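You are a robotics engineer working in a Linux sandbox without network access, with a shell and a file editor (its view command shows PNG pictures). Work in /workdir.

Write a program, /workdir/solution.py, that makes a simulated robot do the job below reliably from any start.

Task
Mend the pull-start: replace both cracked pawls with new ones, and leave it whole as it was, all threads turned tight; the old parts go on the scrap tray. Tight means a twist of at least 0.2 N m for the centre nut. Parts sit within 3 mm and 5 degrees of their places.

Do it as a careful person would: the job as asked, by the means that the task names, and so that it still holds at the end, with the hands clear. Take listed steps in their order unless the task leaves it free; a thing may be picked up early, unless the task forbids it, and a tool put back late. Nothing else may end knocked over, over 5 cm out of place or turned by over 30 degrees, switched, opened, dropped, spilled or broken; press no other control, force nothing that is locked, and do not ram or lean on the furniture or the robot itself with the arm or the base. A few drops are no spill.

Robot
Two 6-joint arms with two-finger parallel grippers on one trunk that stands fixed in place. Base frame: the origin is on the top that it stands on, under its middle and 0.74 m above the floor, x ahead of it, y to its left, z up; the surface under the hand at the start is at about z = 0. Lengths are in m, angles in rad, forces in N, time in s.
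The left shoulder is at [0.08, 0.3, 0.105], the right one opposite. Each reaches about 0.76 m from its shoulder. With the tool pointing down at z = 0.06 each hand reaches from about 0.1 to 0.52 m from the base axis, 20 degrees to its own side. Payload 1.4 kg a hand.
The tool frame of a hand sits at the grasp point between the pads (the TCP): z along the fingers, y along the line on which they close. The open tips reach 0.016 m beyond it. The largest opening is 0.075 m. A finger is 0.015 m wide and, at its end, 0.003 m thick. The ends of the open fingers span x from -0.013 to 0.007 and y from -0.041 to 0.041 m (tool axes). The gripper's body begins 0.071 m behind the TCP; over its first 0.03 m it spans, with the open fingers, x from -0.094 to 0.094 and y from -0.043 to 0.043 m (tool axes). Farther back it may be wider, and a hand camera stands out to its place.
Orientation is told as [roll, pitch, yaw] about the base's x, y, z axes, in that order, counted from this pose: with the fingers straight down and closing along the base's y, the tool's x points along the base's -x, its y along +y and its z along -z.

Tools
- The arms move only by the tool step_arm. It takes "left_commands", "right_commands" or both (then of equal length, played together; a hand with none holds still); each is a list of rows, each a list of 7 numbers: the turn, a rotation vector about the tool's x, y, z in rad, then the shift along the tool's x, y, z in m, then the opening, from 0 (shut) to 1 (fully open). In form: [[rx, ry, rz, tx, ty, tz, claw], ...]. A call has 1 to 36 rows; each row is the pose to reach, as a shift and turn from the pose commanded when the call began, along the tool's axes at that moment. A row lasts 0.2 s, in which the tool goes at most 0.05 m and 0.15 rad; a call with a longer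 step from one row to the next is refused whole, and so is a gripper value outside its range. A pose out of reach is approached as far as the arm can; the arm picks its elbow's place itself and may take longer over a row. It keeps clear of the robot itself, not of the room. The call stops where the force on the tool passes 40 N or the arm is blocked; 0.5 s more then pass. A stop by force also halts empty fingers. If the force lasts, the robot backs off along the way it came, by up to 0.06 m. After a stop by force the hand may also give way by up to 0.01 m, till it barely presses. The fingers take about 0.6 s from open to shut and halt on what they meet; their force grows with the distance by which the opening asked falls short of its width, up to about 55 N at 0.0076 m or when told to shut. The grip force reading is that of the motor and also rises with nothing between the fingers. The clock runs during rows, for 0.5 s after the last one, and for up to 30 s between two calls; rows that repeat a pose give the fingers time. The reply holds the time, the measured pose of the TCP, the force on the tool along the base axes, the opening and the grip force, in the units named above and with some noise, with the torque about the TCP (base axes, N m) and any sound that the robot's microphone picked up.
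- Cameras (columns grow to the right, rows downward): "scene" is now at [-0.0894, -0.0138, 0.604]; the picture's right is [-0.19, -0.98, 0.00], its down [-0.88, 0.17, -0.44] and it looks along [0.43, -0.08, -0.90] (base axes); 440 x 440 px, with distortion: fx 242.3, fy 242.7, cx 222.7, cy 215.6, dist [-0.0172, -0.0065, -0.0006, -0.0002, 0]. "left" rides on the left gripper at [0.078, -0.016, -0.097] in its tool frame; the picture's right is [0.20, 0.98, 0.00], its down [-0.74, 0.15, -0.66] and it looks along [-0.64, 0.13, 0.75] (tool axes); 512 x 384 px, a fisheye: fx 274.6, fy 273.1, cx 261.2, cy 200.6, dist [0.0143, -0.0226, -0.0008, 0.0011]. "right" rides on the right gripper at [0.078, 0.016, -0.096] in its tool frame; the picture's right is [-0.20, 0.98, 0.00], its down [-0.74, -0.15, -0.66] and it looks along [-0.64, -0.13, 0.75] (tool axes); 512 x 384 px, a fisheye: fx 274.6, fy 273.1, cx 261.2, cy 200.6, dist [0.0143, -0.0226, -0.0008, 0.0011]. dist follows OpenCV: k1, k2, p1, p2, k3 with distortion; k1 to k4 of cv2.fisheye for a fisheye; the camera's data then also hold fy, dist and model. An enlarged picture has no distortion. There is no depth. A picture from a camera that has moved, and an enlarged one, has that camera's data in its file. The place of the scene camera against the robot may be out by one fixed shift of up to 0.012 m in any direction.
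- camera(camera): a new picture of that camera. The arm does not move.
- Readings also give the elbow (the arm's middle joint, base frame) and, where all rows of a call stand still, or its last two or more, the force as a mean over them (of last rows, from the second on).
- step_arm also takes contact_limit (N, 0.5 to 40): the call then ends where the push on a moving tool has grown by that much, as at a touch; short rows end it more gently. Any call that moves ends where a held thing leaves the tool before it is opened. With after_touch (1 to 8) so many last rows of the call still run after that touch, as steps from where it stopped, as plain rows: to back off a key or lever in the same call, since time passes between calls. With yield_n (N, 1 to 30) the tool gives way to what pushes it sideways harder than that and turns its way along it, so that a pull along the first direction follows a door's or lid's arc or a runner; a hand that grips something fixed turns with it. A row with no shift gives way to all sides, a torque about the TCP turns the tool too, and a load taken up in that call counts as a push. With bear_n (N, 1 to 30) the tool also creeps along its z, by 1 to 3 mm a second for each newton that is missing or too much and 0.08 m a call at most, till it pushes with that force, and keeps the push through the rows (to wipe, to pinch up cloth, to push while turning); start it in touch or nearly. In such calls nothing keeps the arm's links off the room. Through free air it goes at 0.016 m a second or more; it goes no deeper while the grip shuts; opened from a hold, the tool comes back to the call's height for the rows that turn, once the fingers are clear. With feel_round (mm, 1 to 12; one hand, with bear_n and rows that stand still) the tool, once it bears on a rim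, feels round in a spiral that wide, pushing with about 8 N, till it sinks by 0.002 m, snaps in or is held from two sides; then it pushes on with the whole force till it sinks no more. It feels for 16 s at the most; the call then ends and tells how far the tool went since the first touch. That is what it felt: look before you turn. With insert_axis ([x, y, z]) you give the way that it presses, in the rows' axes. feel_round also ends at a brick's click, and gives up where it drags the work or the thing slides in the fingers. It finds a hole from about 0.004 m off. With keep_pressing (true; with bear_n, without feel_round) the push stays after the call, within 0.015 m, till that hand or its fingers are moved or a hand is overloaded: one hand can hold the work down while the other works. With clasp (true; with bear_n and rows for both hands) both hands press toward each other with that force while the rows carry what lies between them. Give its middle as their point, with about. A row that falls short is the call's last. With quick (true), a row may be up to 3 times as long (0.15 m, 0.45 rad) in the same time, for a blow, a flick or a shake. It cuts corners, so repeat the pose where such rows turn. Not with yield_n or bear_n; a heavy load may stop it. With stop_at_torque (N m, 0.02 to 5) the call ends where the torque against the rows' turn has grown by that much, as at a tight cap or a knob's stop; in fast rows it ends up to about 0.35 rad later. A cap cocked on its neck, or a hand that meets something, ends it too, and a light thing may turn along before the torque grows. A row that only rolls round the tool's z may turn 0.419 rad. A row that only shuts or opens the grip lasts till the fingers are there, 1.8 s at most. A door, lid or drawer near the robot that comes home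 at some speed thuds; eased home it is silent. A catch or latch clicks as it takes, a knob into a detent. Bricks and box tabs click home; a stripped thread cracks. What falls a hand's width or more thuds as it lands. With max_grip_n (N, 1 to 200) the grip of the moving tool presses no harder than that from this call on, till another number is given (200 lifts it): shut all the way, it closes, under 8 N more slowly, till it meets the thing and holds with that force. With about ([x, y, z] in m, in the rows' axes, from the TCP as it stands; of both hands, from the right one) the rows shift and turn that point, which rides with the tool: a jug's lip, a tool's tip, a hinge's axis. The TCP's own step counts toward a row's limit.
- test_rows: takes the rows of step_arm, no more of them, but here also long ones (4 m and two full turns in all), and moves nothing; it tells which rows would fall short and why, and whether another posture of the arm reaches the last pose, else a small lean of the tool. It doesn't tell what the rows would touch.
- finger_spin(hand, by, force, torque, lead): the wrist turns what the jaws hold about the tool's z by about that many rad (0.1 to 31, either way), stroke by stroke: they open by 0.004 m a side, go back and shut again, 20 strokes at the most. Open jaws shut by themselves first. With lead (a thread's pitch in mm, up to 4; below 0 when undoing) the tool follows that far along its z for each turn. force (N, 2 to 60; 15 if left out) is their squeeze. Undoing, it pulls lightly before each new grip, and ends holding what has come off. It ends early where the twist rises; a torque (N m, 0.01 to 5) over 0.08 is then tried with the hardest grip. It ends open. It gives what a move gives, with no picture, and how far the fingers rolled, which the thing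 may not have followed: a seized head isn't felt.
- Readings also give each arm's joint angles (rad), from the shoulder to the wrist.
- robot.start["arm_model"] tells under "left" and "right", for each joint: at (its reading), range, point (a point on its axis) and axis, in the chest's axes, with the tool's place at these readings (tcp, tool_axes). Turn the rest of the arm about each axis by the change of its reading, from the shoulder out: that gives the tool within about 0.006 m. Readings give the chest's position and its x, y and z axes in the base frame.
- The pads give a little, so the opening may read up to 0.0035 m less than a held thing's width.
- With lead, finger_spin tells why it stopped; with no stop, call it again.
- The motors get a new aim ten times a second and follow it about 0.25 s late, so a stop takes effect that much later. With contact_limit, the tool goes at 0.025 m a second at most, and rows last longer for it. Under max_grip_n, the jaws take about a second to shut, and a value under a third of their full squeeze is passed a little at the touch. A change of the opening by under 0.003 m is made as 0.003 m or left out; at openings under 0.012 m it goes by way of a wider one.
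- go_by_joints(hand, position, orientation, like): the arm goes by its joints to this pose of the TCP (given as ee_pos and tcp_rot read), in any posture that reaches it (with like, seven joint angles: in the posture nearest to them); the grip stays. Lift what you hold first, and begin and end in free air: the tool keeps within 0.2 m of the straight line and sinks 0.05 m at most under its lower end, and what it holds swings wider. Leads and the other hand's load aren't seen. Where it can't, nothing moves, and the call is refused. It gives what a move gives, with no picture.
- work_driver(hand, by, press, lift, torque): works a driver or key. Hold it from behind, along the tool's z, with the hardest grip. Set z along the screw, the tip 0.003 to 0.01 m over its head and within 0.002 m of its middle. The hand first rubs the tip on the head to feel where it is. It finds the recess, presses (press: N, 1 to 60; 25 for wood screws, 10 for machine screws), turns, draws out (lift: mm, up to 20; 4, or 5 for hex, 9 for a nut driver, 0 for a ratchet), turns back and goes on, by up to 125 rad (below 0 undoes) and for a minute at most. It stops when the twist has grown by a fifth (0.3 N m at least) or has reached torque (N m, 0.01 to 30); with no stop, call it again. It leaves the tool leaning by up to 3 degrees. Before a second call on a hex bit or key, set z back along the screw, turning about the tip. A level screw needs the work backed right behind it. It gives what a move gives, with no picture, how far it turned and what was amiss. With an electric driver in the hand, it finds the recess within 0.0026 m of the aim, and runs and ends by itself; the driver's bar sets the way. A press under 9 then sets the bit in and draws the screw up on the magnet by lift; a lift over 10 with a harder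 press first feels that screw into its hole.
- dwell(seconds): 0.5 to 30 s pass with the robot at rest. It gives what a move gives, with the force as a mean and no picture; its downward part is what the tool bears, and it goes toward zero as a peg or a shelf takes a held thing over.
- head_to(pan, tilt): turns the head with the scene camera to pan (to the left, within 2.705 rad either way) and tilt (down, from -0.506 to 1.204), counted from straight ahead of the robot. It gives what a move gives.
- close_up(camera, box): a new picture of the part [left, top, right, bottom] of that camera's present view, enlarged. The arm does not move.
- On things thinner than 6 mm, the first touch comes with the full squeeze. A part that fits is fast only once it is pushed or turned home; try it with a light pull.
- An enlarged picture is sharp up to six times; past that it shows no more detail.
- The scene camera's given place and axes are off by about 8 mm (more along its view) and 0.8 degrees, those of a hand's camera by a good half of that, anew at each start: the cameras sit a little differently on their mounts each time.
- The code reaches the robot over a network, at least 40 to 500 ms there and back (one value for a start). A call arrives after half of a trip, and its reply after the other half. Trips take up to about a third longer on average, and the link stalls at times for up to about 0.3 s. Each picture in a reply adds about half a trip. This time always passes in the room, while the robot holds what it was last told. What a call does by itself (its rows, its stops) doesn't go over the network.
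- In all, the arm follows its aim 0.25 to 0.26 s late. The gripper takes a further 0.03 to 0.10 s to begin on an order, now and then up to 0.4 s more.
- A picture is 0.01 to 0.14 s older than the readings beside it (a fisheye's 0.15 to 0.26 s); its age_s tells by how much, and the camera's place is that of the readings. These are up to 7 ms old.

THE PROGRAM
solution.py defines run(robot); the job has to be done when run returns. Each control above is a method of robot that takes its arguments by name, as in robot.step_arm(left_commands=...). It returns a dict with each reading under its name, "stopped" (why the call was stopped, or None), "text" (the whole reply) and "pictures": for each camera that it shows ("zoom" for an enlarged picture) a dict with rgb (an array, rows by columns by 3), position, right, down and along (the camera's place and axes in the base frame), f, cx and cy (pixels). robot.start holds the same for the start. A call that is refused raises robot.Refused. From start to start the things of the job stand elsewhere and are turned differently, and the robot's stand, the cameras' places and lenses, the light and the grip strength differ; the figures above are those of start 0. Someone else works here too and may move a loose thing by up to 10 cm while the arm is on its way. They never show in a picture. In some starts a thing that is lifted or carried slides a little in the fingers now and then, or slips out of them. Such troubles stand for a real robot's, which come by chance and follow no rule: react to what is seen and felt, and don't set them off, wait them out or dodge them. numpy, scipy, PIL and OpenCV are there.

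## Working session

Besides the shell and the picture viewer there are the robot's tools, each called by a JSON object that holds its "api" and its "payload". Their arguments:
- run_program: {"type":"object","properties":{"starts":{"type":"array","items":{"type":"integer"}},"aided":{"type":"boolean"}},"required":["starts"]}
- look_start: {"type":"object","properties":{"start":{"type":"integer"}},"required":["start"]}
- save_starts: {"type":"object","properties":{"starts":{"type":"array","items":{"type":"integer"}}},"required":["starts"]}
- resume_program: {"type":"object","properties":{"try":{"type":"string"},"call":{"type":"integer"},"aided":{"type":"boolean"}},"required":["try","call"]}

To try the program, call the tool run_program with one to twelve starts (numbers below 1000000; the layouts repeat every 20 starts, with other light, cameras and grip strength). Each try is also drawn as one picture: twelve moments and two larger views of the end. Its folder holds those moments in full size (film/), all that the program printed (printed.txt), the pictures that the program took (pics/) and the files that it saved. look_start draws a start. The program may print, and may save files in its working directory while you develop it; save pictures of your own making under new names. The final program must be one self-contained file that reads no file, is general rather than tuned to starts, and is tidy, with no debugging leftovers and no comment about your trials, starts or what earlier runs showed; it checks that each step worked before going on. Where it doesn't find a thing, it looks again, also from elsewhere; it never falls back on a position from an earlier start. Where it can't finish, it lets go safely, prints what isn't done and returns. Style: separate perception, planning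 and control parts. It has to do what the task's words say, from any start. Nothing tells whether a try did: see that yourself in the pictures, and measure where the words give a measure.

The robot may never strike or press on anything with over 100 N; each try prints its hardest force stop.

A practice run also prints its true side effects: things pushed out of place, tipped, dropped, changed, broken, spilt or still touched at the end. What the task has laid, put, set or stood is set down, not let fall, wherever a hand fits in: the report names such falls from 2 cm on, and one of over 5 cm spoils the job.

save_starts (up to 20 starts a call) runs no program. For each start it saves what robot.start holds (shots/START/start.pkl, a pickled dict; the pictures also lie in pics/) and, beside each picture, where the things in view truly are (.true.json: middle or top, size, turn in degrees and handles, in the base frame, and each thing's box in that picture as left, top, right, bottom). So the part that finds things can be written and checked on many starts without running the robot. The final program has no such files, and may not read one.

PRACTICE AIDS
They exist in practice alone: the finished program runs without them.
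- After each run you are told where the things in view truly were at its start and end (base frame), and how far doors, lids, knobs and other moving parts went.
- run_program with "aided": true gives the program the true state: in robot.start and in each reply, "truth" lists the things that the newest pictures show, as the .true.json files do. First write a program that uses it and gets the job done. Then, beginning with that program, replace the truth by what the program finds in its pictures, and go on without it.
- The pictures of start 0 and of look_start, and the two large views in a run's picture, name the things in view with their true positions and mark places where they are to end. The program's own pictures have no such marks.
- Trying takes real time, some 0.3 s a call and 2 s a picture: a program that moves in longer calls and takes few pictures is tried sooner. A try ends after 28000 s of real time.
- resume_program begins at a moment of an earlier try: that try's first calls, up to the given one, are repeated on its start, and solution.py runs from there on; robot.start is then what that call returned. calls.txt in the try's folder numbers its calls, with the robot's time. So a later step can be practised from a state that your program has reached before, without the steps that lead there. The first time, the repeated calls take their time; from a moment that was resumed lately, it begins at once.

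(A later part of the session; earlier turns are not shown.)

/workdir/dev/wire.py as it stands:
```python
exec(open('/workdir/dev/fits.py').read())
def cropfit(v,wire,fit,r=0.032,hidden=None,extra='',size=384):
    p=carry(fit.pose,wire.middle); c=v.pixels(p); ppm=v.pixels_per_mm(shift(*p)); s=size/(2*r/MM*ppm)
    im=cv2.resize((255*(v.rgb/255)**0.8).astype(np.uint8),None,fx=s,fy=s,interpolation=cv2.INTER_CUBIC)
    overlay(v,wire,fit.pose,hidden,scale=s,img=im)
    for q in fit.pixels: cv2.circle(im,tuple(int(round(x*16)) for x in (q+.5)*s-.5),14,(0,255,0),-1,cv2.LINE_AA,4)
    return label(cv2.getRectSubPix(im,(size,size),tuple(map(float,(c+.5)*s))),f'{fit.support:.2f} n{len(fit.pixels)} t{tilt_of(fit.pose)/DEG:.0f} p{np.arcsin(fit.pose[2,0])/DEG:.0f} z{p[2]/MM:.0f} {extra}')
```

View /workdir/runs/022_start231/film.png

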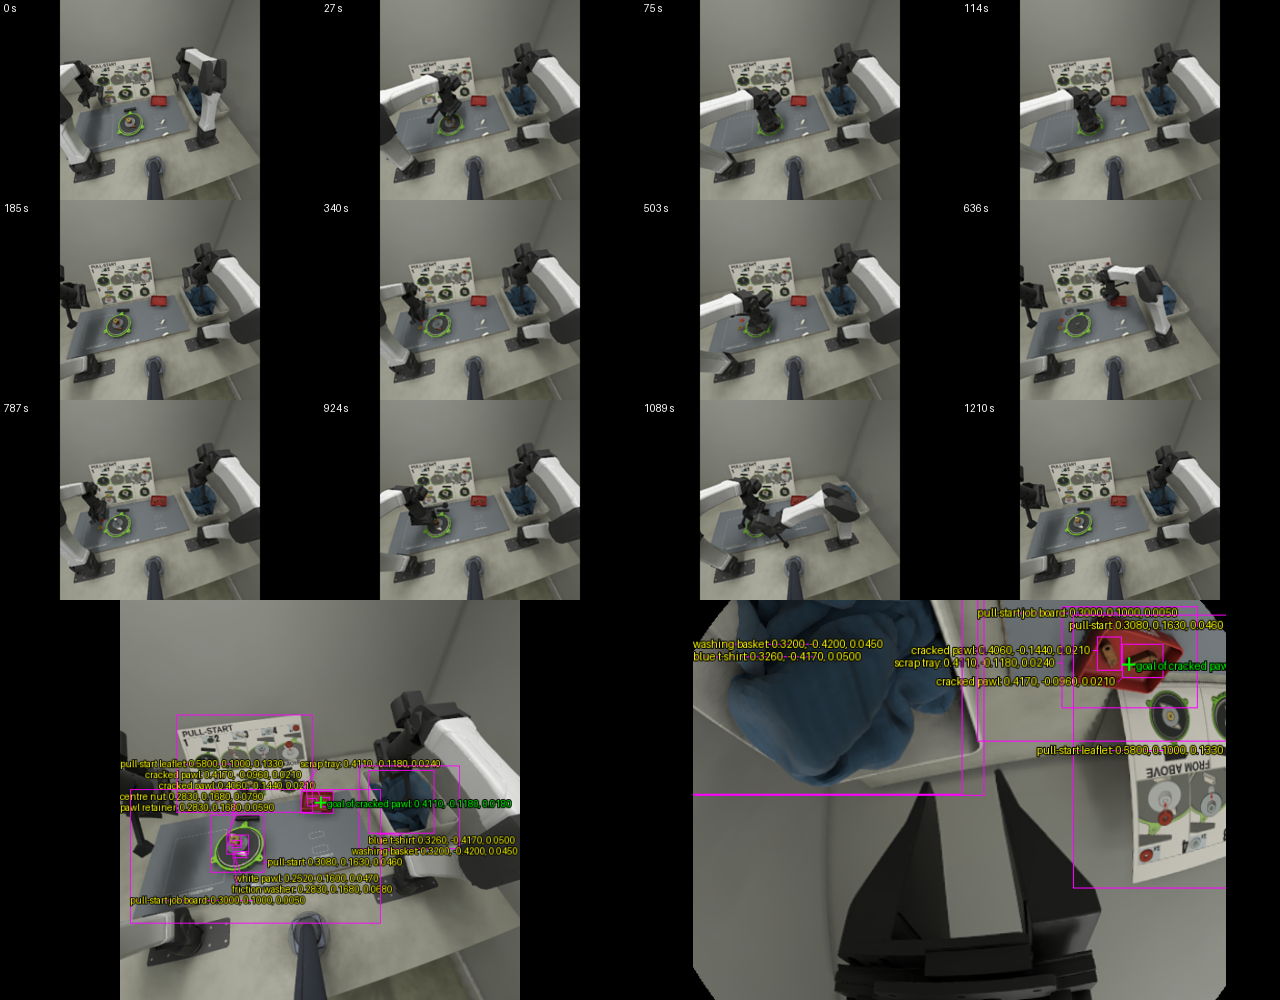

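```bash
cd /workdir; cat src/25_outlines.py
```

```text
# ---------------------------------------------------------------------------------------------
# Perception: the shapes of the things.  Heights of the housing count from the table.
# ---------------------------------------------------------------------------------------------

BOARD_TOP, REEL_TOP, PIN_TOP, STUD_TOP = 11 * MM, 41 * MM, 52 * MM, 82 * MM
TIP = 16 * MM                      # how far the fingers reach beyond the tool point
FULL_OPENING = 75 * MM
TURN = np.arange(0, 360, 3) * DEG


class Rim(Outline):
    """The green rim of the housing with its three lugs."""
    shade = "green"
    height, inner, outer, reel = 34 * MM, 70.06 * MM, 76 * MM, 64 * MM

    def __init__(self):
        between_lugs = np.abs(wrap(3 * TURN)) > 45 * DEG
        outside, holes = [arc(self.outer, self.height, TURN[between_lugs])], []
        for number, angle in enumerate(np.array([0, 120, 240]) * DEG):
            way = np.array([np.cos(angle), np.sin(angle)])
            around = np.arange(-80, 81, 10) * DEG
            if number == 0:                    # the rope's guide stands out beyond this lug
                around = around[np.abs(around) > 65 * DEG]
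            outside.append(arc(9.94 * MM, self.height, angle + around, 82.2 * MM * way))
            holes.append(arc(2.9 * MM, self.height, TURN[::8], 84.3 * MM * way, sense=-1))
        self.inside = arc(self.inner, 34.85 * MM, TURN, sense=-1)
        self.outside, self.holes = join(*outside), join(*holes)

    def edges(self, eye):
        edges = join(self.inside, only(self.outside, facing(self.outside, eye) < 0),
                     only(self.holes, facing(self.holes, eye) > 0))
        sight = eye - edges.points
        over_reel = edges.points + sight * (REEL_TOP - edges.points[:, 2:]) / sight[:, 2:]
        return only(edges, np.linalg.norm(over_reel[:, :2], axis=1) > self.reel)


class Fingers(Outline):
    """The ends of the two dark fingers, in the tool's axes."""
    shade = "light"
    faintest = 2.0
    # Corners of one finger: x, y beyond its pad, z.
    far_edge = np.array([[-6.4, 0, 14.35], [-18.7, 0.07, 1.2], [-31.2, 0.9, -12.6]]) * MM
    back = np.array([[5.3, 2.87, 14.8], [5.2, 5.65, -0.3], [5.1, 7.5, -10.3]]) * MM
    point = np.array([[4.4, 0.9, 16], [4.4, 1.9, 16]]) * MM

    def __init__(self, opening):
        lines = []
        for side in (-1, 1):
            far, back, point = ((corners + [0, opening / 2, 0]) * [1, side, 1]
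                                for corners in (self.far_edge, self.back, self.point))
            lines += [line(*far[:2], (0, -side, 0), 12, -1), line(*far[1:], (0, -side, 0), 8, -1),
                      line(*back[:2], (0, side, 0), 12, -1), line(*back[1:], (0, side, 0), 6, -1),
                      line(*point, UP, 8, -1)]
        self.lines = join(*lines)

    def edges(self, eye):
        return self.lines


def behind_fingers(tool, opening, eye):
    """A test for points that the fingers may hide from the eye."""
    to_tool = inverse(tool)
    eye = carry(to_tool, eye)

    def hidden(points):
        points = carry(to_tool, points)
        x, y, z = np.moveaxis(points[:, None] + np.linspace(0.01, 0.7, 90)[:, None]
                              * (eye - points)[:, None], -1, 0)
        rise = TIP - z
        depth = np.abs(y) - opening / 2
        thickness = np.maximum(3.5 * MM + 0.19 * rise, 0.42 * rise - 2 * MM)
        inside = ((rise > -0.7 * MM) & (depth > -0.5 * MM) & (depth < thickness + 0.7 * MM)
                  & (x < 6.5 * MM + 0.07 * rise) & (x > -7.5 * MM - 0.95 * rise))
        body = (z < -55 * MM) & (x < 20 * MM)
        return (inside | body).any(1)
    return hidden


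def behind_rim(housing, eye, hidden):
    """Widens such a test to the points beside the housing that its rim hides."""
    def test(points):
        sight = eye - points
        crossing = points + sight * (Rim.height - points[:, 2:]) / sight[:, 2:]
        covered = np.linalg.norm(crossing[:, :2] - housing[:2, 3], axis=1) < Rim.outer + MM
        return hidden(points) | covered & (points[:, 2] < Rim.height)
    return test


class Prism(Outline):
    """A low body with upright, bevelled walls, known by its silhouette and its tint.

    Sizes are given in millimetres.  The silhouette repeats after a turn of period.
    """

    def __init__(self, contour, foot, top, bevel, period, shade, tint, roughness=0.4, taper=0):
        self.contour, self.period, self.shade, self.tint = contour, period, shade, tint
        self.insets = np.array([bevel + taper, taper, 0, bevel]) * MM
        self.levels = np.array([foot, foot + bevel, top - bevel, top]) * MM
        self.roughness = roughness
        self.radius = np.linalg.norm(contour.points, axis=1).max()
        self.middle = UP * self.levels.mean()
        self.corners = np.vstack([contour.points, contour.points + UP * top * MM])
        self.face = 0.7 * contour.points + UP * top * MM

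    def edges(self, eye):
        points, outward = self.contour.points, self.contour.outward
        towards = eye - points
        corner = np.argmin(np.outer(towards[:, 2], self.insets)
                           + np.outer(np.sum(towards * outward, -1), self.levels), axis=1)
        return self.contour._replace(points=points - self.insets[corner, None] * outward
                                     + self.levels[corner, None] * UP)

    def search(self, view, near, radius, hidden=None):
        """Likely poses within radius of a pose, at its height and tilt, the best first."""
        step = max(0.7 * MM, radius / 100)
        cells = int((radius + self.radius) / step) + 2
        axis = np.arange(-cells, cells + 1) * step
        x, y, z = carry(near, self.middle)
        grid = np.stack(np.meshgrid(x + axis, y + axis, z), -1)[:, :, 0]
        power = 2 if self.shade == "colour" else 1
        field = self._slopes(view, grid, step) ** power
        turns = np.arange(-self.period / 2, self.period / 2, 10 * DEG) if self.period else [0]
        poses = [near @ turn(UP * angle) for angle in turns]
        scores = [signal.correlate(field, self._stencil(view, pose, step, power, hidden), "same", "fft").real
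                  for pose in poses]
        inside = np.abs(axis) <= radius
        best = np.max(scores, 0) * inside * inside[:, None]
        highest = ndimage.maximum_filter(best, int(self.radius / step / 2) * 2 + 1)
        peaks = sorted(map(tuple, np.argwhere((best == highest) & (best > 0.15))), key=lambda peak: -best[peak])
        return [shift(axis[column], axis[row]) @ poses[np.argmax([score[row, column] for score in scores])]
                for row, column in peaks[:5]]

    def _slopes(self, view, grid, step):
        """The way in which the shade falls over a level grid, as complex numbers of up to unit size."""
        pixels = view.pixels(grid)
        blur = max(0.5, 0.5 * step / MM * view.pixels_per_mm(shift(*grid.mean((0, 1)))))
        image = sample(view.blurred("light" if self.shade == "colour" else self.shade, blur), pixels)
        field = -(cv2.Sobel(image, -1, 1, 0) + 1j * cv2.Sobel(image, -1, 0, 1)) / 8
        return field / (np.abs(field) + 0.7 * self.faintest) * view.shows(pixels)

    def _stencil(self, view, pose, step, power, hidden):
        """The silhouette's outward directions, laid out on such a grid."""
        edges = self.edges(carry(inverse(pose), view.pose[:3, 3]))
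        if hidden is not None:
            edges = only(edges, ~hidden(carry(pose, edges.points)))
        middle = carry(pose, self.middle)
        places = view.on_level(view.pixels(edges.points, pose), middle[2]) - middle
        half = int(np.abs(places[:, :2]).max(initial=step) / step) + 1
        stencil = np.zeros((2 * half + 1,) * 2, complex)
        columns, rows = np.round(places[:, :2] / step).astype(int).T + half
        weights = edges.sense if power == 1 else np.ones(len(places))
        np.add.at(stencil, (rows, columns), weights * (edges.outward @ pose[:2, :3].T @ [1, 1j]) ** power)
        return stencil / max(np.abs(weights).sum(), 20)

    def match(self, view, pose, doubt, expected=None, hidden=None, first_reach=1.6):
        """A fit whose support is nil unless enough of the thing shows and its tint is right."""
        reaches = np.geomspace(max(first_reach, 2 * self.roughness), self.roughness, 5)
        reaches = np.maximum(reaches * view.pixels_per_mm(pose), np.linspace(3, 1.5, 5))
        fit = self.fit(view, pose, doubt, reaches, expected, hidden)
        face = carry(fit.pose, self.face)
        face = face[view.shows(view.pixels(face)) & (True if hidden is None else ~hidden(face))]
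        if len(fit.pixels) < 0.25 * len(self.contour.points) or len(face) < 5:
            return fit._replace(support=0.0)
        r, g, b = np.median(sample(view.rgb, view.pixels(face)[None])[0], 0) + 1
        record("tint", shade=self.shade, rgb=(r, g, b), support=fit.support)  # DEV
        return fit if self.tint(g / r, b / r) else fit._replace(support=0.0)


class Pawl(Prism):
    """A pawl: its top face with the hole, and the foot of the walls that are turned to the eye."""

    def __init__(self, shade, tint, roughness):
        super().__init__(PAWL_CONTOUR, 0, 12, 0.85, 360 * DEG, shade, tint, roughness)
        self.hole = arc(2.75 * MM, 11.55 * MM, TURN[::5], PAWL_HOLE[:2], sense=-1)

    def edges(self, eye):
        silhouette = super().edges(eye)
        top = np.where(silhouette.points[:, 2:] > self.middle[2], silhouette.points,
                       self.contour.points + UP * self.levels[2])
        foot = only(silhouette, facing(silhouette, eye) > 0.12)
        return join(silhouette._replace(points=top), foot._replace(sense=0 * foot.sense), self.hole)


class Wire(Prism):
    """A prism in any attitude: all of its edges that are in sight, and a ring on its foot or top."""
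    faintest, ample = 2.0, 4.0

    def __init__(self, prism, rings):
        inset = prism.insets[-1] / 3
        contour = prism.contour._replace(points=prism.contour.points - inset * prism.contour.outward)
        super().__init__(contour, *(prism.levels[[0, -1]] + [inset, -inset]) / MM, 0, prism.period, "colour",
                         prism.tint, 1.0)
        self.rings, self.face = rings, 0.7 * contour.points + self.middle
        self.stout = np.ptp(self.levels) > 3 * MM
        self.sure = 0.7 if self.stout else 0.6         # the least support that is believed
        self.bent = np.sum(contour.outward * np.roll(contour.outward, 1, 0), -1) < np.cos(25 * DEG)

    def edges(self, eye):
        contour, (foot, top) = self.contour, self.levels[[0, -1]]
        shown, edges = facing(contour, eye - self.middle) > 0, []
        for level, way, ring in zip((foot, top), (-1, 1), self.rings):
            face_on = way * unit(eye - level * UP)[2]
            edges.append(only(contour._replace(points=contour.points + level * UP), shown | (face_on > 0)))
            edges += [ring] * int(face_on > 0.3)
        flanks = (shown != np.roll(shown, 1)) | (shown & self.bent)
        joints = (contour.points + np.roll(contour.points, 1, 0)) / 2
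        for point, outward in zip(joints[flanks], contour.outward[flanks]):
            edges.append(line(point + foot * UP, point + top * UP, outward, int((top - foot) / MM)))
        edges = join(*edges)
        return edges._replace(sense=0 * edges.sense)

    def attitudes(self, sight, yaw):
        """The turns with which a thing rests on a face or its edge, and those with which it may lean."""
        def tilted(tilts, step):
            return [turn(UP * way) @ turn(ACROSS * tilt * DEG) for tilt in tilts for way in TURN[::step]]

        if not self.period:
            overturned = [turn(ALONG * np.pi)] + tilted([90], 5) if self.stout else []
            return [np.eye(4)] + overturned, tilted([15, 35, 55, 75], 10)
        rolled = [turn(UP * way) @ turn(ALONG * roll) for way in (yaw, yaw + np.pi) for roll in TURN[::15]]
        level_axis = unit(np.cross(sight, carry(turn(UP * yaw), ALONG)))
        return rolled[::2], [turn(level_axis * pitch * DEG) @ turned
                             for pitch in range(-54, 55, 18) for turned in rolled]

    def find(self, view, guess, hidden=None):
        """Of the attitudes that look roughly like the guess, the one that explains the most edges."""
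        scale, middle = view.pixels_per_mm(guess), carry(guess, self.middle)
        reach = max(7, 0.45 * self.radius / MM) * scale

        def merit(fit):
            if not fit.support or np.linalg.eigvalsh(np.cov(fit.pixels.T))[0] < (2.5 * scale) ** 2:
                return 0.0             # a thing seen edge on cannot be told from any straight edge
            return len({tuple(cell) for cell in np.round(fit.pixels / scale)}) * fit.support

        def leaning_merit(fit):
            return merit(fit) * (0.83 if self.period else 0.9 - 0.25 * np.sin(tilt_of(fit.pose)) ** 2)

        def best_of(turns, tilt, worth):
            fits = []
            for turned in turns:
                start = shift(*middle) @ turned @ shift(*-self.middle)
                doubt = spread(np.hypot(tilt, 10 * turned[2, :3]) * [1, 1, 1 if self.period else 0.01], 6)
                for pose in (start, self.slide(view, start, reach, hidden, grain=10)):
                    fits.append((self.match(view, pose, doubt, hidden=hidden, first_reach=2.5), doubt))
            fits.sort(key=lambda pair: -worth(pair[0]))
            return max((self.match(view, fit.pose, doubt, hidden=hidden) for fit, doubt in fits[:7]), key=worth)

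        resting, leaning = self.attitudes(middle - view.pose[:3, 3], yaw_of(guess))
        resting, leaning = best_of(resting, 0.2, merit), best_of(leaning + [pose_of(guess[:3, :3])], 10, leaning_merit)
        note("      merits", round(merit(resting)), round(leaning_merit(leaning)))  # DEV
        best = leaning if leaning_merit(leaning) > merit(resting) else resting
        return best if merit(best) else best._replace(support=0.0)


class Collar(Outline):
    """The end of the nut's collar, which is in sight only when the nut lies upside down."""
    faintest, ample = 2.0, 4.0

    def edges(self, eye):
        return arc(8 * MM, 0, TURN[::2], sense=0)

    def shows(self, view, pose, hidden):
        reaches = np.maximum(np.array([0.8, 0.6, 0.4]) * view.pixels_per_mm(pose), 1.5)
        return self.fit(view, pose, spread(0.1, 0.3), reaches, hidden=hidden).support > 0.3


def polygon(corners, spacing):
    """The straight edges through corners that run counterclockwise round a thing, in millimetres."""
    corners = np.c_[corners, np.zeros(len(corners))] * MM
    return join(*(line(start, end, np.cross(end - start, UP),
                       max(2, int(np.linalg.norm(end - start) / MM / spacing)))
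                  for start, end in zip(corners, corners[1:])))


def disc(radius, sense=1):
    return arc(radius * MM, 0, TURN, sense=sense)


def ring(radius, height, centre=(0, 0)):
    return arc(radius * MM, height * MM, TURN[::int(np.ceil(15 / radius))], centre)


RIM, COLLAR = Rim(), Collar()
PAWL_HOLE = np.array([-14 * MM, 0, 0])
PAWL_CONTOUR = join(arc(6.5 * MM, 0, np.arange(94, 270, 7.5) * DEG, PAWL_HOLE[:2]),
                    polygon([(-14, -6.5), (18.5, -6.5), (20.5, -3.5), (12.6, 6.5), (-14, 6.5)], 0.9))
TRAY_CONTOUR = polygon([(-54.5, -45.5), (54.5, -45.5), (60.5, -39.5), (60.5, 39.5), (54.5, 45.5),
                        (-54.5, 45.5), (-60.5, 39.5), (-60.5, -39.5), (-54.5, -45.5)], 3)


class Kind:
    """A kind of thing: how it looks and how it is gripped.  Sizes are given in millimetres.

    The fingertips go to the height tips of a part that lies level.  A hub (radius, top) may stand
    out of it.  Rolled over by same_after, it serves as well as before.
    """

    def __init__(self, name, outline, rings=None, width=0, tips=0, hub=None, same_after=360 * DEG):
        self.name, self.outline, self.same_after = name, outline, same_after
        self.wire = rings and Wire(outline, rings)
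        self.width, self.grip = width * MM, UP * tips * MM
        self.hub = hub and [size * MM for size in hub]
        self.core = UP * 0.75 * self.hub[1] if hub else outline.middle


PAWL_RINGS = [ring(2.75, height, PAWL_HOLE[:2]) for height in (0.45, 11.55)]
NEW_PAWL = Kind("new pawl", Pawl("light", lambda g, b: g > 0.85 and b > 0.65, 0.4), PAWL_RINGS, 13, 4)
OLD_PAWL = Kind("cracked pawl", Pawl("brown", lambda g, b: 0.5 < g < 0.9 and b < 0.65, 0.6), PAWL_RINGS, 13, 4,
                same_after=90 * DEG)
RETAINER = Kind("retainer", Prism(disc(32, 0), 1.2, 1.2, 0, 0, "colour", lambda g, b: g > 0.8 and b > 0.65, 0.6),
                [ring(4.5, 0), join(ring(11.7, 12), ring(4.5, 12))], 24, 4.5, hub=(12, 12))
WASHER = Kind("washer", Prism(disc(14), 0, 7, 0.8, 0, "red", lambda g, b: g < 0.6),
              [ring(4.6, 0.3), ring(4.6, 6.7)], 28, 1.5, same_after=180 * DEG)
NUT = Kind("nut", Prism(disc(14), 4, 14, 0.6, 0, "brass", lambda g, b: g > 0.62 and b < 0.7 * g, 0.8),
           [ring(8, 0), ring(4.2, 14)], 28, 3.5)
TRAY = Kind("scrap tray", Prism(TRAY_CONTOUR, 3, 25.5, 1.5, 180 * DEG, "ruddy", lambda g, b: g < 0.6, 2, taper=3))
```

```bash
cd /workdir; cat src/30_bench.py src/60_planner.py
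```

```text
# ---------------------------------------------------------------------------------------------
# Perception: what is known about the bench
# ---------------------------------------------------------------------------------------------

TRAY_FLOOR = 2 * MM
PITCH = 1.25 * MM
# Where the parts sit, in the housing's axes.
PAWL_SEATS = [turn(UP * angle) @ flat(25 * MM, 0, REEL_TOP, 75 * DEG) @ shift(*-PAWL_HOLE)
              for angle in (np.pi, 0)]
RETAINER_SEAT, WASHER_SEAT, NUT_SEAT = (shift(z=height * MM) for height in (53, 65, 72))
THREAD_START = shift(z=79.5 * MM)
LOOSE_ON_STUD = {RETAINER.name: RETAINER_SEAT, WASHER.name: WASHER_SEAT, NUT.name: THREAD_START}
# The two plain lugs, and the pose of a hand that holds one of them and leans outward.
LUGS = [turn(UP * angle * DEG) for angle in (120, 240)]
LUG_GRIP = flat(83.3 * MM, 0, 20.6 * MM, np.pi) @ POINTING_DOWN @ turn([0, -40 * DEG, 0]) @ shift(z=-TIP)
LUG_WIDTH = 20 * MM


class Housing:
    """Where the loose housing stands, and whether it may have been pushed since it was seen."""

    def __init__(self, pose):
        self.pose, self.touched = pose, False


class Thing:
    """A loose thing.  It lies on the bench or rides on a carrier: the housing, the tray or an arm."""

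    def __init__(self, kind, local, carrier=None):
        self.kind, self.local, self.carrier = kind, local, carrier
        self.width = kind.width        # between the pads, as it was last gripped
        self.missed = []               # the tool's poses at which it was looked or reached for in vain
        self.lost_at = []              # where it has been believed to lie since a hand last saw it

    @property
    def pose(self):
        return self.local if self.carrier is None else self.carrier.pose @ self.local

    @property
    def middle(self):
        return carry(self.pose, self.kind.outline.middle)

    def settle(self, pose, carrier):
        self.local, self.carrier = pose if carrier is None else inverse(carrier.pose) @ pose, carrier

    def body(self):
        """Points all over its foot and top, in its own axes."""
        corners = self.kind.outline.corners[::4]
        return np.vstack([corners * [share, share, 1] for share in (1, 0.65, 0.3)])

    def misses(self, tool):
        """How often it has been missed by a hand that was turned like this."""
        angles = np.array([np.linalg.norm(to_twist(inverse(tool) @ other)[:3]) for other in self.missed])
        return np.exp(-angles / (30 * DEG)).sum()


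def lowest_corner(kind, pose):
    corners = carry(pose, kind.outline.corners)
    return corners[np.argmin(corners[:, 2])]


def box(low_x, high_x, half_width):
    return np.array([(low_x, -half_width, 0), (high_x, -half_width, 0), (high_x, half_width, 0),
                     (low_x, half_width, 0)])


def hand_points(opening):
    """Points on the underside of the fingers and of the hand's body, in the tool's axes."""
    rise, share, side = np.meshgrid(np.arange(0, 0.07, 0.004), np.linspace(0, 1, 7), (-1, 1))
    x = 5 * MM - share * (11.5 * MM + np.minimum(0.95 * rise, 0.05))
    thickness = np.maximum(3 * MM + 0.19 * rise, 0.42 * rise - 2 * MM) * (1 - 0.5 * share)
    fingers = [np.stack([x, side * (opening / 2 + depth), TIP - rise], -1) for depth in (0, thickness)]
    body = [np.stack(np.meshgrid(np.linspace(-0.094, 0.094, along), np.linspace(-0.043, 0.043, across), -0.071), -1)
            for along, across in ((20, 9), (48, 2), (2, 22))]
    return np.vstack([points.reshape(-1, 3) for points in fingers + body])


class Terrain:
    """The height of whatever stands on the table, as a map."""
    CELL, CORNER, SHAPE = 2 * MM, np.array([-0.2, -0.7]), (700, 500)

    def __init__(self, solids, margin):
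        self.heights = np.zeros(self.SHAPE, np.float32)
        for corners, top, hollow in sorted(solids, key=lambda solid: solid[1]):
            cells = [cv2.convexHull(self._cells(corners))]
            if hollow:
                cv2.polylines(self.heights, cells, True, float(top), 2)
            else:
                cv2.fillPoly(self.heights, cells, float(top))
        size = 2 * round(margin / self.CELL) + 1
        self.heights = cv2.dilate(self.heights, cv2.getStructuringElement(cv2.MORPH_ELLIPSE, (size, size)))

    def _cells(self, points):
        return np.round((points[:, :2] - self.CORNER) / self.CELL).astype(np.int32)

    def under(self, points):
        columns, rows = np.clip(self._cells(points), 0, np.array(self.SHAPE[::-1]) - 1).T
        return self.heights[rows, columns]

    def clearance(self, points):
        return (points[:, 2] - self.under(points)).min()


class Bench:
    """The job board, laid out round the place where the housing was first seen, and the things on it."""
    BOARD = box(-0.12, 0.19, 0.36)

    def __init__(self, housing_pose):
        self.board = housing_pose
        self.housing = Housing(housing_pose)
        self.old_pawls = [Thing(OLD_PAWL, seat, self.housing) for seat in PAWL_SEATS]
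        self.retainer = Thing(RETAINER, RETAINER_SEAT, self.housing)
        self.washer = Thing(WASHER, WASHER_SEAT, self.housing)
        self.nut = Thing(NUT, NUT_SEAT, self.housing)
        self.new_pawls, self.tray = [], None

    @property
    def things(self):
        tray = [self.tray] if self.tray else []
        return self.old_pawls + self.new_pawls + [self.retainer, self.washer, self.nut] + tray

    def inside_board(self, point):
        """How far a point is inside the board's edge, and that edge's outward direction."""
        local = carry(inverse(self.board), point)[:2]
        depths = np.r_[local - self.BOARD[0, :2], self.BOARD[2, :2] - local]
        ways = np.vstack([-self.board[:3, :2].T, self.board[:3, :2].T])
        return depths.min(), ways[np.argmin(depths)]

    def floor(self, point):
        """The height of what a thing at this point lies on, and the carrier that this belongs to."""
        from_axis = apart(shift(*point), self.housing.pose)
        retainer = self.retainer
        if from_axis < 30 * MM and retainer.carrier is self.housing and self.on_stud(retainer.middle):
            return retainer.middle[2], self.housing
        if from_axis < Rim.outer + 7 * MM and point[2] > Rim.height - 3 * MM:
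            return REEL_TOP if from_axis < Rim.inner else Rim.height, self.housing
        if self.tray and np.all(np.abs(carry(inverse(self.tray.pose), point)[:2]) < TRAY_CONTOUR.points.max(0)[:2]):
            return self.tray.pose[2, 3] + TRAY_FLOOR, self.tray
        return BOARD_TOP * (self.inside_board(point)[0] > -3 * MM), None

    def put(self, thing, pose):
        """Notes that a thing lies at this pose, and what it rides on."""
        thing.settle(pose, None if thing.kind is TRAY else self.floor(carry(pose, thing.kind.core))[1])

    def put_down(self, part):
        """Notes that a part lies under where it was held."""
        self.put(part, self.resting(part.kind, part.middle, yaw_of(part.pose)))

    def on_stud(self, point):
        return apart(shift(*point), self.housing.pose) < 7 * MM

    def resting(self, kind, point, yaw):
        """How a thing lies that was let go over this point: on the stud, level, or across the board's edge."""
        if kind.name in LOOSE_ON_STUD and self.on_stud(point):
            return self.housing.pose @ LOOSE_ON_STUD[kind.name]
        depth, outward = self.inside_board(point)
        height = BOARD_TOP * (depth > -3 * MM) if kind is TRAY else self.floor(point)[0]
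        level = flat(*point[:2], height, yaw)
        overhang = (carry(level, kind.outline.contour.points) - point) @ outward - depth
        if height > 0 or overhang.min() > -MM:
            return level
        edge = np.r_[point[:2], BOARD_TOP] + depth * outward
        tilt = np.arcsin(min(BOARD_TOP / overhang.max(), 0.7))
        return turned_about(edge, np.cross(UP, outward) * tilt) @ raised(level, BOARD_TOP)

    def terrain(self, margin, without=None):
        def post(pose, radius, top):
            return carry(pose, disc(radius / MM).points), top, False

        housing = self.housing.pose
        solids = [(carry(self.board, self.BOARD), BOARD_TOP, False),
                  (carry(housing, box(0, 0.13, 0.045)), REEL_TOP, False), post(housing, 0.078, Rim.height + MM),
                  post(housing, Rim.inner, REEL_TOP), post(housing, 9 * MM, 53 * MM), post(housing, 4 * MM, STUD_TOP)]
        solids += [post(housing @ lug @ shift(0.082), 11 * MM, Rim.height) for lug in LUGS]
        solids += [post(housing @ seat @ shift(*PAWL_HOLE), 2 * MM, PIN_TOP) for seat in PAWL_SEATS]
        # The robot's mast and feet, the leaflet behind the board, and what may stand beside the board.
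        solids += [post(np.eye(4), 0.05, 0.05), post(np.eye(4), 0.025, 0.6)]
        solids += [post(shift(0.06, y), 0.055, 0.3) for y in (-0.3, 0.3)]
        solids += [(carry(self.board, box(0.21 + depth, 0.5, 0.23)), 2.8 * depth + 0.03, False)
                   for depth in np.arange(0, 0.1, 0.01)]
        solids += [(carry(self.board @ shift(y=y), box(-0.12, 0.3, 0.1)), 0.15, False) for y in (-0.5, 0.5)]
        for thing in self.things:
            if thing is without:
                continue
            pose, corners = thing.pose, carry(thing.pose, thing.kind.outline.corners)
            solids.append((corners, corners[:, 2].max(), thing is self.tray))
            if thing.kind.hub:
                solids.append(post(pose, thing.kind.hub[0], pose[2, 3] + thing.kind.hub[1]))
        return Terrain(solids, margin)


# ---------------------------------------------------------------------------------------------
# Planning: where parts may go, and which hand takes them there in which grip
# ---------------------------------------------------------------------------------------------

HOVER = 27 * MM                    # how high over its grip a hand looks at a part
PLAY = 11 * MM                     # by how much the fingers open wider than a part


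class Seat:
    """A part's place on the housing, which it reaches down a pin or the stud."""

    def __init__(self, bench, local, post_top):
        self.carrier, self.local, self.post_top = bench.housing, local, post_top

    @property
    def pose(self):
        return self.carrier.pose @ self.local

    def poses(self, part):
        return [self.pose]

    def holds(self, part):
        miss = inverse(self.pose) @ part.pose
        askew = abs(yaw_of(miss)) if part.kind.outline.period else 0
        return (apart(miss, np.eye(4)) < 4 * MM and abs(miss[2, 3]) < 3.5 * MM
                and askew < 3 * DEG and tilt_of(miss) < 4 * DEG)


class TrayFloor:
    """The two halves of the scrap tray."""

    def __init__(self, bench):
        self.bench, self.carrier = bench, bench.tray

    def poses(self, part):
        tray = levelled(self.carrier.pose, np.zeros(3))
        others = [thing.pose for thing in self.bench.things if thing.carrier is self.carrier and thing is not part]
        spots = [tray @ shift(x, 0, TRAY_FLOOR) for x in (-24 * MM, 24 * MM)]
        free = [spot for spot in spots if all(apart(spot, other) > 0.03 for other in others)]
        return [spot @ turn(UP * yaw) for spot in free or spots for yaw in TURN[::15]]

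    def holds(self, part):
        return part.carrier is self.carrier


class Clearing:
    """Free spots on the board, those near a favourite point first."""

    def __init__(self, bench, favourite):
        self.bench, self.favourite, self.carrier = bench, shift(*favourite), None

    def spots(self, part):
        bench, room = self.bench, part.kind.outline.radius + 0.02
        terrain = bench.terrain(room, without=part)
        grid = np.stack(np.meshgrid(np.arange(-0.1, 0.19, 0.015), np.arange(-0.33, 0.34, 0.015), BOARD_TOP), -1)
        points = carry(bench.board, grid.reshape(-1, 3))
        points = points[terrain.under(points) < BOARD_TOP + MM]
        spots = []
        for point in sorted(points, key=lambda point: apart(shift(*point), self.favourite)):
            if (bench.inside_board(point)[0] > room - 0.01 and bench.floor(point)[1] is None
                    and all(apart(shift(*point), spot) > 0.04 for spot in spots)):
                spots.append(shift(*point))
                yield spots[-1]

    def poses(self, part):
        return [spot @ turn(UP * yaw) for spot in islice(self.spots(part), 1) for yaw in TURN[::20]]

    def holds(self, part):
        terrain = self.bench.terrain(part.kind.outline.radius + 8 * MM, without=part)
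        return tilt_of(part.pose) <= LEANING and terrain.under(part.middle[None]) < BOARD_TOP + MM


def level_grips(kind):
    """The tool's poses in the axes of a part that lies level, each with its lean."""
    yaws = (0, np.pi) if kind.outline.period else TURN[::15]
    return [(raised(flat(*kind.grip, yaw), 6.5 * MM * abs(np.sin(lean))) @ POINTING_DOWN
             @ turn(ACROSS * lean) @ shift(z=-TIP), lean)
            for lean in np.array([0, 10, -10, 20, -20]) * DEG for yaw in yaws]


def righting_grips(part, most):
    """Ways to turn a part toward upright about the line on which the pads close.

    Yields the tool's poses in the part's axes (from a deep grip to a shallow one), the width between
    the pads, the turned part's pose over the origin, and a worth that is 1 for a hand that stays upright.
    """
    kind, up = part.kind, part.pose[2, :3]
    if kind.outline.period:
        sizes = np.ptp(kind.outline.corners, axis=0)
        lines = [(way * axis, size) for axis, size in zip(np.eye(3), sizes) for way in (1, -1)]
    else:
        lines = [(turn(UP * angle)[:3, 0], kind.width) for angle in TURN[::5]]
    for line, width in lines:
        start = unit(up - (up @ line) * line)
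        needed = np.arctan2(np.cross(start, UP) @ line, start[2])
        stands_it_on_end = kind.outline.period and abs(line[1]) > 0.5 and abs(needed) > most + 25 * DEG
        if abs(up @ line) > 0.6 or most and (abs(line[2]) > 0.5 or stands_it_on_end):
            continue
        angle = np.clip(needed, -most, most)
        offsets = (0, -8, 7) if kind.outline.period and not line[0] else (0,)
        new_up = carry(turn(line * angle), start)
        laid = pose_of(np.stack([np.cross(line, new_up), line, new_up])) @ shift(*-kind.core)
        laid = raised(laid, -lowest_corner(kind, laid)[2])
        for lean in angle / 2 + np.array([0, 5, -5, 12, -12, 20, -20, 30, -30]) * DEG:
            back = carry(turn(line * lean), start)
            tool = pose_of(np.stack([np.cross(back, line), line, -back], 1), kind.core)
            worth = (np.cos(max(abs(lean), abs(lean - angle))) * (1 - (up @ line) ** 2)) ** 2
            yield [shift(offset * MM) @ tool @ shift(z=depth * MM - TIP) for offset in offsets
                   for depth in (4, 2.5, 1)], width, laid, worth


Leg = namedtuple("Leg", "ease hand grip width stop final", defaults=(-1.0, None, None, None, None, False))


class Planner:
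    """Rates grips by how far the joints stay from their limits, and joins them into legs."""
    AMPLE, FAIR = 0.3, 0.13

    def __init__(self, bench, hands):
        self.bench, self.hands = bench, hands
        self.middle = Clearing(bench, (bench.board[0, 3] - 0.05, 0, 0))

    def ease(self, hand, tool, width, terrain):
        """The joints' margin at a grip, or -1 where the hand has no room."""
        if terrain.clearance(carry(tool, hand_points(width + PLAY))) < 0:
            return -1.0
        margin = hand.arm.margin(raised(tool, HOVER))
        return min(margin, self.AMPLE) - 0.02 * abs(hand.arm.roll(tool))

    @staticmethod
    def lying(part):
        """The pose by which a part is gripped."""
        return part.pose if tilt_of(part.pose) > LEANING else levelled(part.pose, part.kind.grip)

    def leg(self, part, destination, at_work):
        """How to take a part to its destination, or else to a spot from which it can get there."""
        terrain, best = self.bench.terrain(2 * MM, without=part), Leg()
        if tilt_of(part.pose) <= LEANING:
            best = self._carrying(part, destination, terrain, at_work)
        for most in np.array([70, 55, 0]) * DEG:
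            if best.ease < 0:
                best = self._righting(part, most, terrain)
        if best.ease < 0:
            raise Lost(part)
        return best

    def release_pose(self, hand, part, poses):
        """Of these poses of a held part, the one that the hand reaches best as it holds it, or None."""
        terrain = self.bench.terrain(2 * MM, without=part)
        eases = [self.ease(hand, pose @ inverse(part.local), part.width, terrain) for pose in poses]
        return poses[int(np.argmax(eases))] if max(eases, default=-1) > -0.05 else None

    # -- Parts that lie level

    def _carrying(self, part, destination, terrain, at_work):
        kind, goals = part.kind, destination.poses(part)
        grips, leans = zip(*level_grips(kind))

        def rate(poses):
            return np.array([[[self.ease(hand, pose @ grip, kind.width, terrain) for grip in grips]
                              for hand in self.hands] for pose in poses]) - 0.35 * np.abs(leans)

        def choose(eases, stops, final):
            stop, hand, grip = np.unravel_index(np.argmax(eases), eases.shape)
            return Leg(eases.max(), self.hands[hand], grips[grip], kind.width, stops[stop], final)

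        if not goals:
            raise Trouble(f"there is no place for the {kind.name}")
        here, there = rate([self.lying(part)])[0], rate(goals)
        here[[hand is not at_work for hand in self.hands]] -= 0.02
        here *= [0.5 ** part.misses(part.pose @ grip) for grip in grips]
        if isinstance(destination, Seat) and kind.outline.period:        # best with the pawl's hole in view
            there *= [0.1 if grip[0, 0] > 0 else 1 for grip in grips]
        best = choose(np.minimum(here, there), goals, True)
        for spot in islice(self.middle.spots(part), 4):
            if best.ease > self.FAIR:
                break
            stops = [spot @ turn(UP * yaw) for yaw in TURN[::10]]
            between = rate(stops)
            onward = np.minimum(between, there.max(0)).max((1, 2))
            relay = choose(np.minimum(np.minimum(here, between), onward[:, None, None]), stops, False)
            if relay.ease > best.ease + 0.03:
                best = relay
        return best

    # -- Parts that lean or have tumbled

    def _righting(self, part, most, terrain):
        """How to lay a part on a free spot, turned toward upright by no more than the given angle."""
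        picks = []
        for grips, width, laid, worth in righting_grips(part, most):
            points = hand_points(width + PLAY)
            grip = next((grip for grip in grips if terrain.clearance(carry(part.pose @ grip, points)) > 0), None)
            if grip is None:
                continue
            worth *= 0.5 ** part.misses(part.pose @ grip)
            for hand in self.hands:
                ease = worth * self.ease(hand, part.pose @ grip, width, terrain)
                picks.append((Leg(ease, hand, grip, width, laid), worth))
        axis = self.bench.housing.pose[:3, 3]
        beside_housing = Clearing(self.bench, axis + 0.16 * unit((part.middle - axis) * [1, 1, 0]))
        best, spots = Leg(), [spot for area in (beside_housing, self.middle) for spot in islice(area.spots(part), 2)]
        for pick, worth in sorted(picks, key=lambda pair: -pair[0].ease)[:20]:
            for stop in (spot @ turn(UP * yaw) @ pick.stop for spot in spots for yaw in TURN[::10]):
                if pick.ease > max(best.ease, 0):
                    ease = min(pick.ease, worth * self.ease(pick.hand, stop @ pick.grip, pick.width, terrain))
                    best = pick._replace(ease=ease, stop=stop) if ease > best.ease else best
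        return best

    # -- Getting there

    def way(self, arm, goal, part=None, opening=None):
        """Joint angles to the goal that pass over whatever is in between, and no higher than need be."""
        terrain = self.bench.terrain(8 * MM, without=part)
        terrain.heights = terrain.heights.clip(BOARD_TOP + 0.024)    # loose things may have been moved
        points = hand_points(arm.opening if opening is None else max(arm.opening, opening))
        if part is not None:
            points = np.vstack([points, carry(part.local, part.body())])
        poses = [arm.calibration.pose(joints) for joints in [arm.joints] + arm.route(goal, 0.8)]
        if apart(poses[0], goal) < 6 * MM and len(poses) < 4:
            return arm.route(goal)
        needs = []
        for start, end in zip(poses, poses[1:]):
            between = [blend(start, end, share) for share in (0, 0.33, 0.67, 1)]
            needs.append(max(pose[2, 3] - terrain.clearance(carry(pose, points)) for pose in between) + 6 * MM)
        needs = np.minimum(ndimage.maximum_filter1d(needs + needs[-1:], 3, mode="nearest"), 0.2)
        route = [arm.joints]
        for number, (pose, need) in enumerate(zip(poses, needs)):
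            lift = max(need - pose[2, 3], 0) if need < 0.2 else 0
            if number or lift:
                route += arm.route(raised(pose, lift), 1.0 if number else 0.4, route[-1])
            if lift and number in (0, len(poses) - 1):
                route.append(route[-1])
        return route[1:] + arm.route(goal, 0.5, route[-1])
```

```bash
cd /workdir/runs/022_start231; ls pics | wc -l; awk '$2>105 && $2<200 {printf "%s:%s:%s ", $1,$2,$4}' calls.txt; echo; ls pics | grep png | awk -F_ '$1>55 && $1<125' | tr '\n' ' '; cat ../../dev/wl.py | head -40
```

```text
416
58:106.7:step_arm 59:110.7:step_arm 60:111.2:camera 61:112.0:close_up 62:114.0:step_arm 63:115.6:step_arm 64:119.5:step_arm 65:123.5:step_arm 66:124.0:camera 67:124.7:close_up 68:126.7:step_arm 69:128.5:step_arm 70:130.1:step_arm 71:134.1:step_arm 72:138.0:step_arm 73:138.4:camera 74:139.2:close_up 75:140.9:step_arm 76:144.9:step_arm 77:149.0:step_arm 78:149.5:camera 79:150.2:close_up 80:152.2:step_arm 81:153.7:step_arm 82:157.7:step_arm 83:161.7:step_arm 84:162.1:camera 85:162.9:close_up 86:164.7:step_arm 87:168.7:step_arm 88:169.9:step_arm 89:171.2:step_arm 90:172.6:step_arm 91:174.8:step_arm 92:175.3:camera 93:179.2:step_arm 94:181.0:step_arm 95:184.2:step_arm 96:184.6:camera 97:185.2:close_up 98:185.9:camera 99:186.5:close_up 100:187.2:close_up 101:187.9:close_up 102:188.7:close_up 103:189.4:close_up 104:190.2:close_up 105:194.8:close_up 
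062_left.png 063_zoom.png 069_left.png 070_zoom.png 077_left.png 078_zoom.png 085_left.png 086_zoom.png 094_left.png 095_zoom.png 100_left.png 101_zoom.png 107_left.png 108_zoom.png 116_left.png 121_scene.png 122_zoom.png 123_scene.png 124_zoom.png """collect the wire records with the view they were made in"""
exec(open('/workdir/dev/env.py').read()); exec(open('/workdir/dev/wire.py').read())
KINDS={k.name:k for k in (NEW_PAWL,OLD_PAWL,RETAINER,WASHER,NUT,TRAY)}
TRUE={'new pawl':'white pawl','cracked pawl':'cracked pawl','retainer':'pawl retainer','washer':'friction washer','nut':'centre nut'}
def events(run,kinds=('wire',)):
    out=[];view=None;hid=None;truth=None;name=None
    for e in load(run)['log']:
        if e['kind']=='view':
            view=e['view'];name=e['name']
            if 'mount' in e:
                w=unpack(view); hid=behind_fingers(w.pose@inverse(e['mount']),e['opening'],w.pose[:3,3])
        elif e['kind']=='truth': truth=e['truth']
        elif e['kind'] in kinds: out.append(dict(e,view=view,cam=name,hidden=None if name=='scene' else hid,truth=truth))
    return out
```

```bash
cd /workdir/runs/022_start231; python3 - <<'EOF'
from PIL import Image, ImageDraw
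import glob,os
fs=sorted(f for f in glob.glob('pics/*_left.png')+glob.glob('pics/*_scene.png') if int(os.path.basename(f)[:3])<=125)
print([os.path.basename(f) for f in fs])
sel=[f for f in fs if int(os.path.basename(f)[:3])>=15][-16:]
W,H=384,288
im=Image.new('RGB',(W*4,H*((len(sel)+3)//4)))
for i,f in enumerate(sel):
    p=Image.open(f).convert('RGB').resize((W,H)); ImageDraw.Draw(p).text((4,4),os.path.basename(f),fill=(255,255,0)); im.paste(p,(i%4*W,i//4*H))
im.save('/tmp/a.png')
EOF
cat pics/116_left.json | head -c 900
```

```text
['000_left.png', '000_scene.png', '004_scene.png', '006_scene.png', '008_scene.png', '014_scene.png', '016_left.png', '018_left.png', '021_left.png', '024_left.png', '027_left.png', '029_left.png', '033_left.png', '039_left.png', '046_left.png', '054_left.png', '062_left.png', '069_left.png', '077_left.png', '085_left.png', '094_left.png', '100_left.png', '107_left.png', '116_left.png', '121_scene.png', '123_scene.png']
{"position": [0.2514, 0.0231, 0.2136], "right": [-0.9898, 0.1429, 0.0026], "down": [0.1159, 0.7919, 0.5996], "along": [0.0837, 0.5938, -0.8002], "f": 274.6, "cx": 261.2, "cy": 200.6, "fy": 273.1, "dist": [0.0143, -0.0226, -0.0008, 0.0011], "model": "fisheye", "age_s": 0.195}
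```

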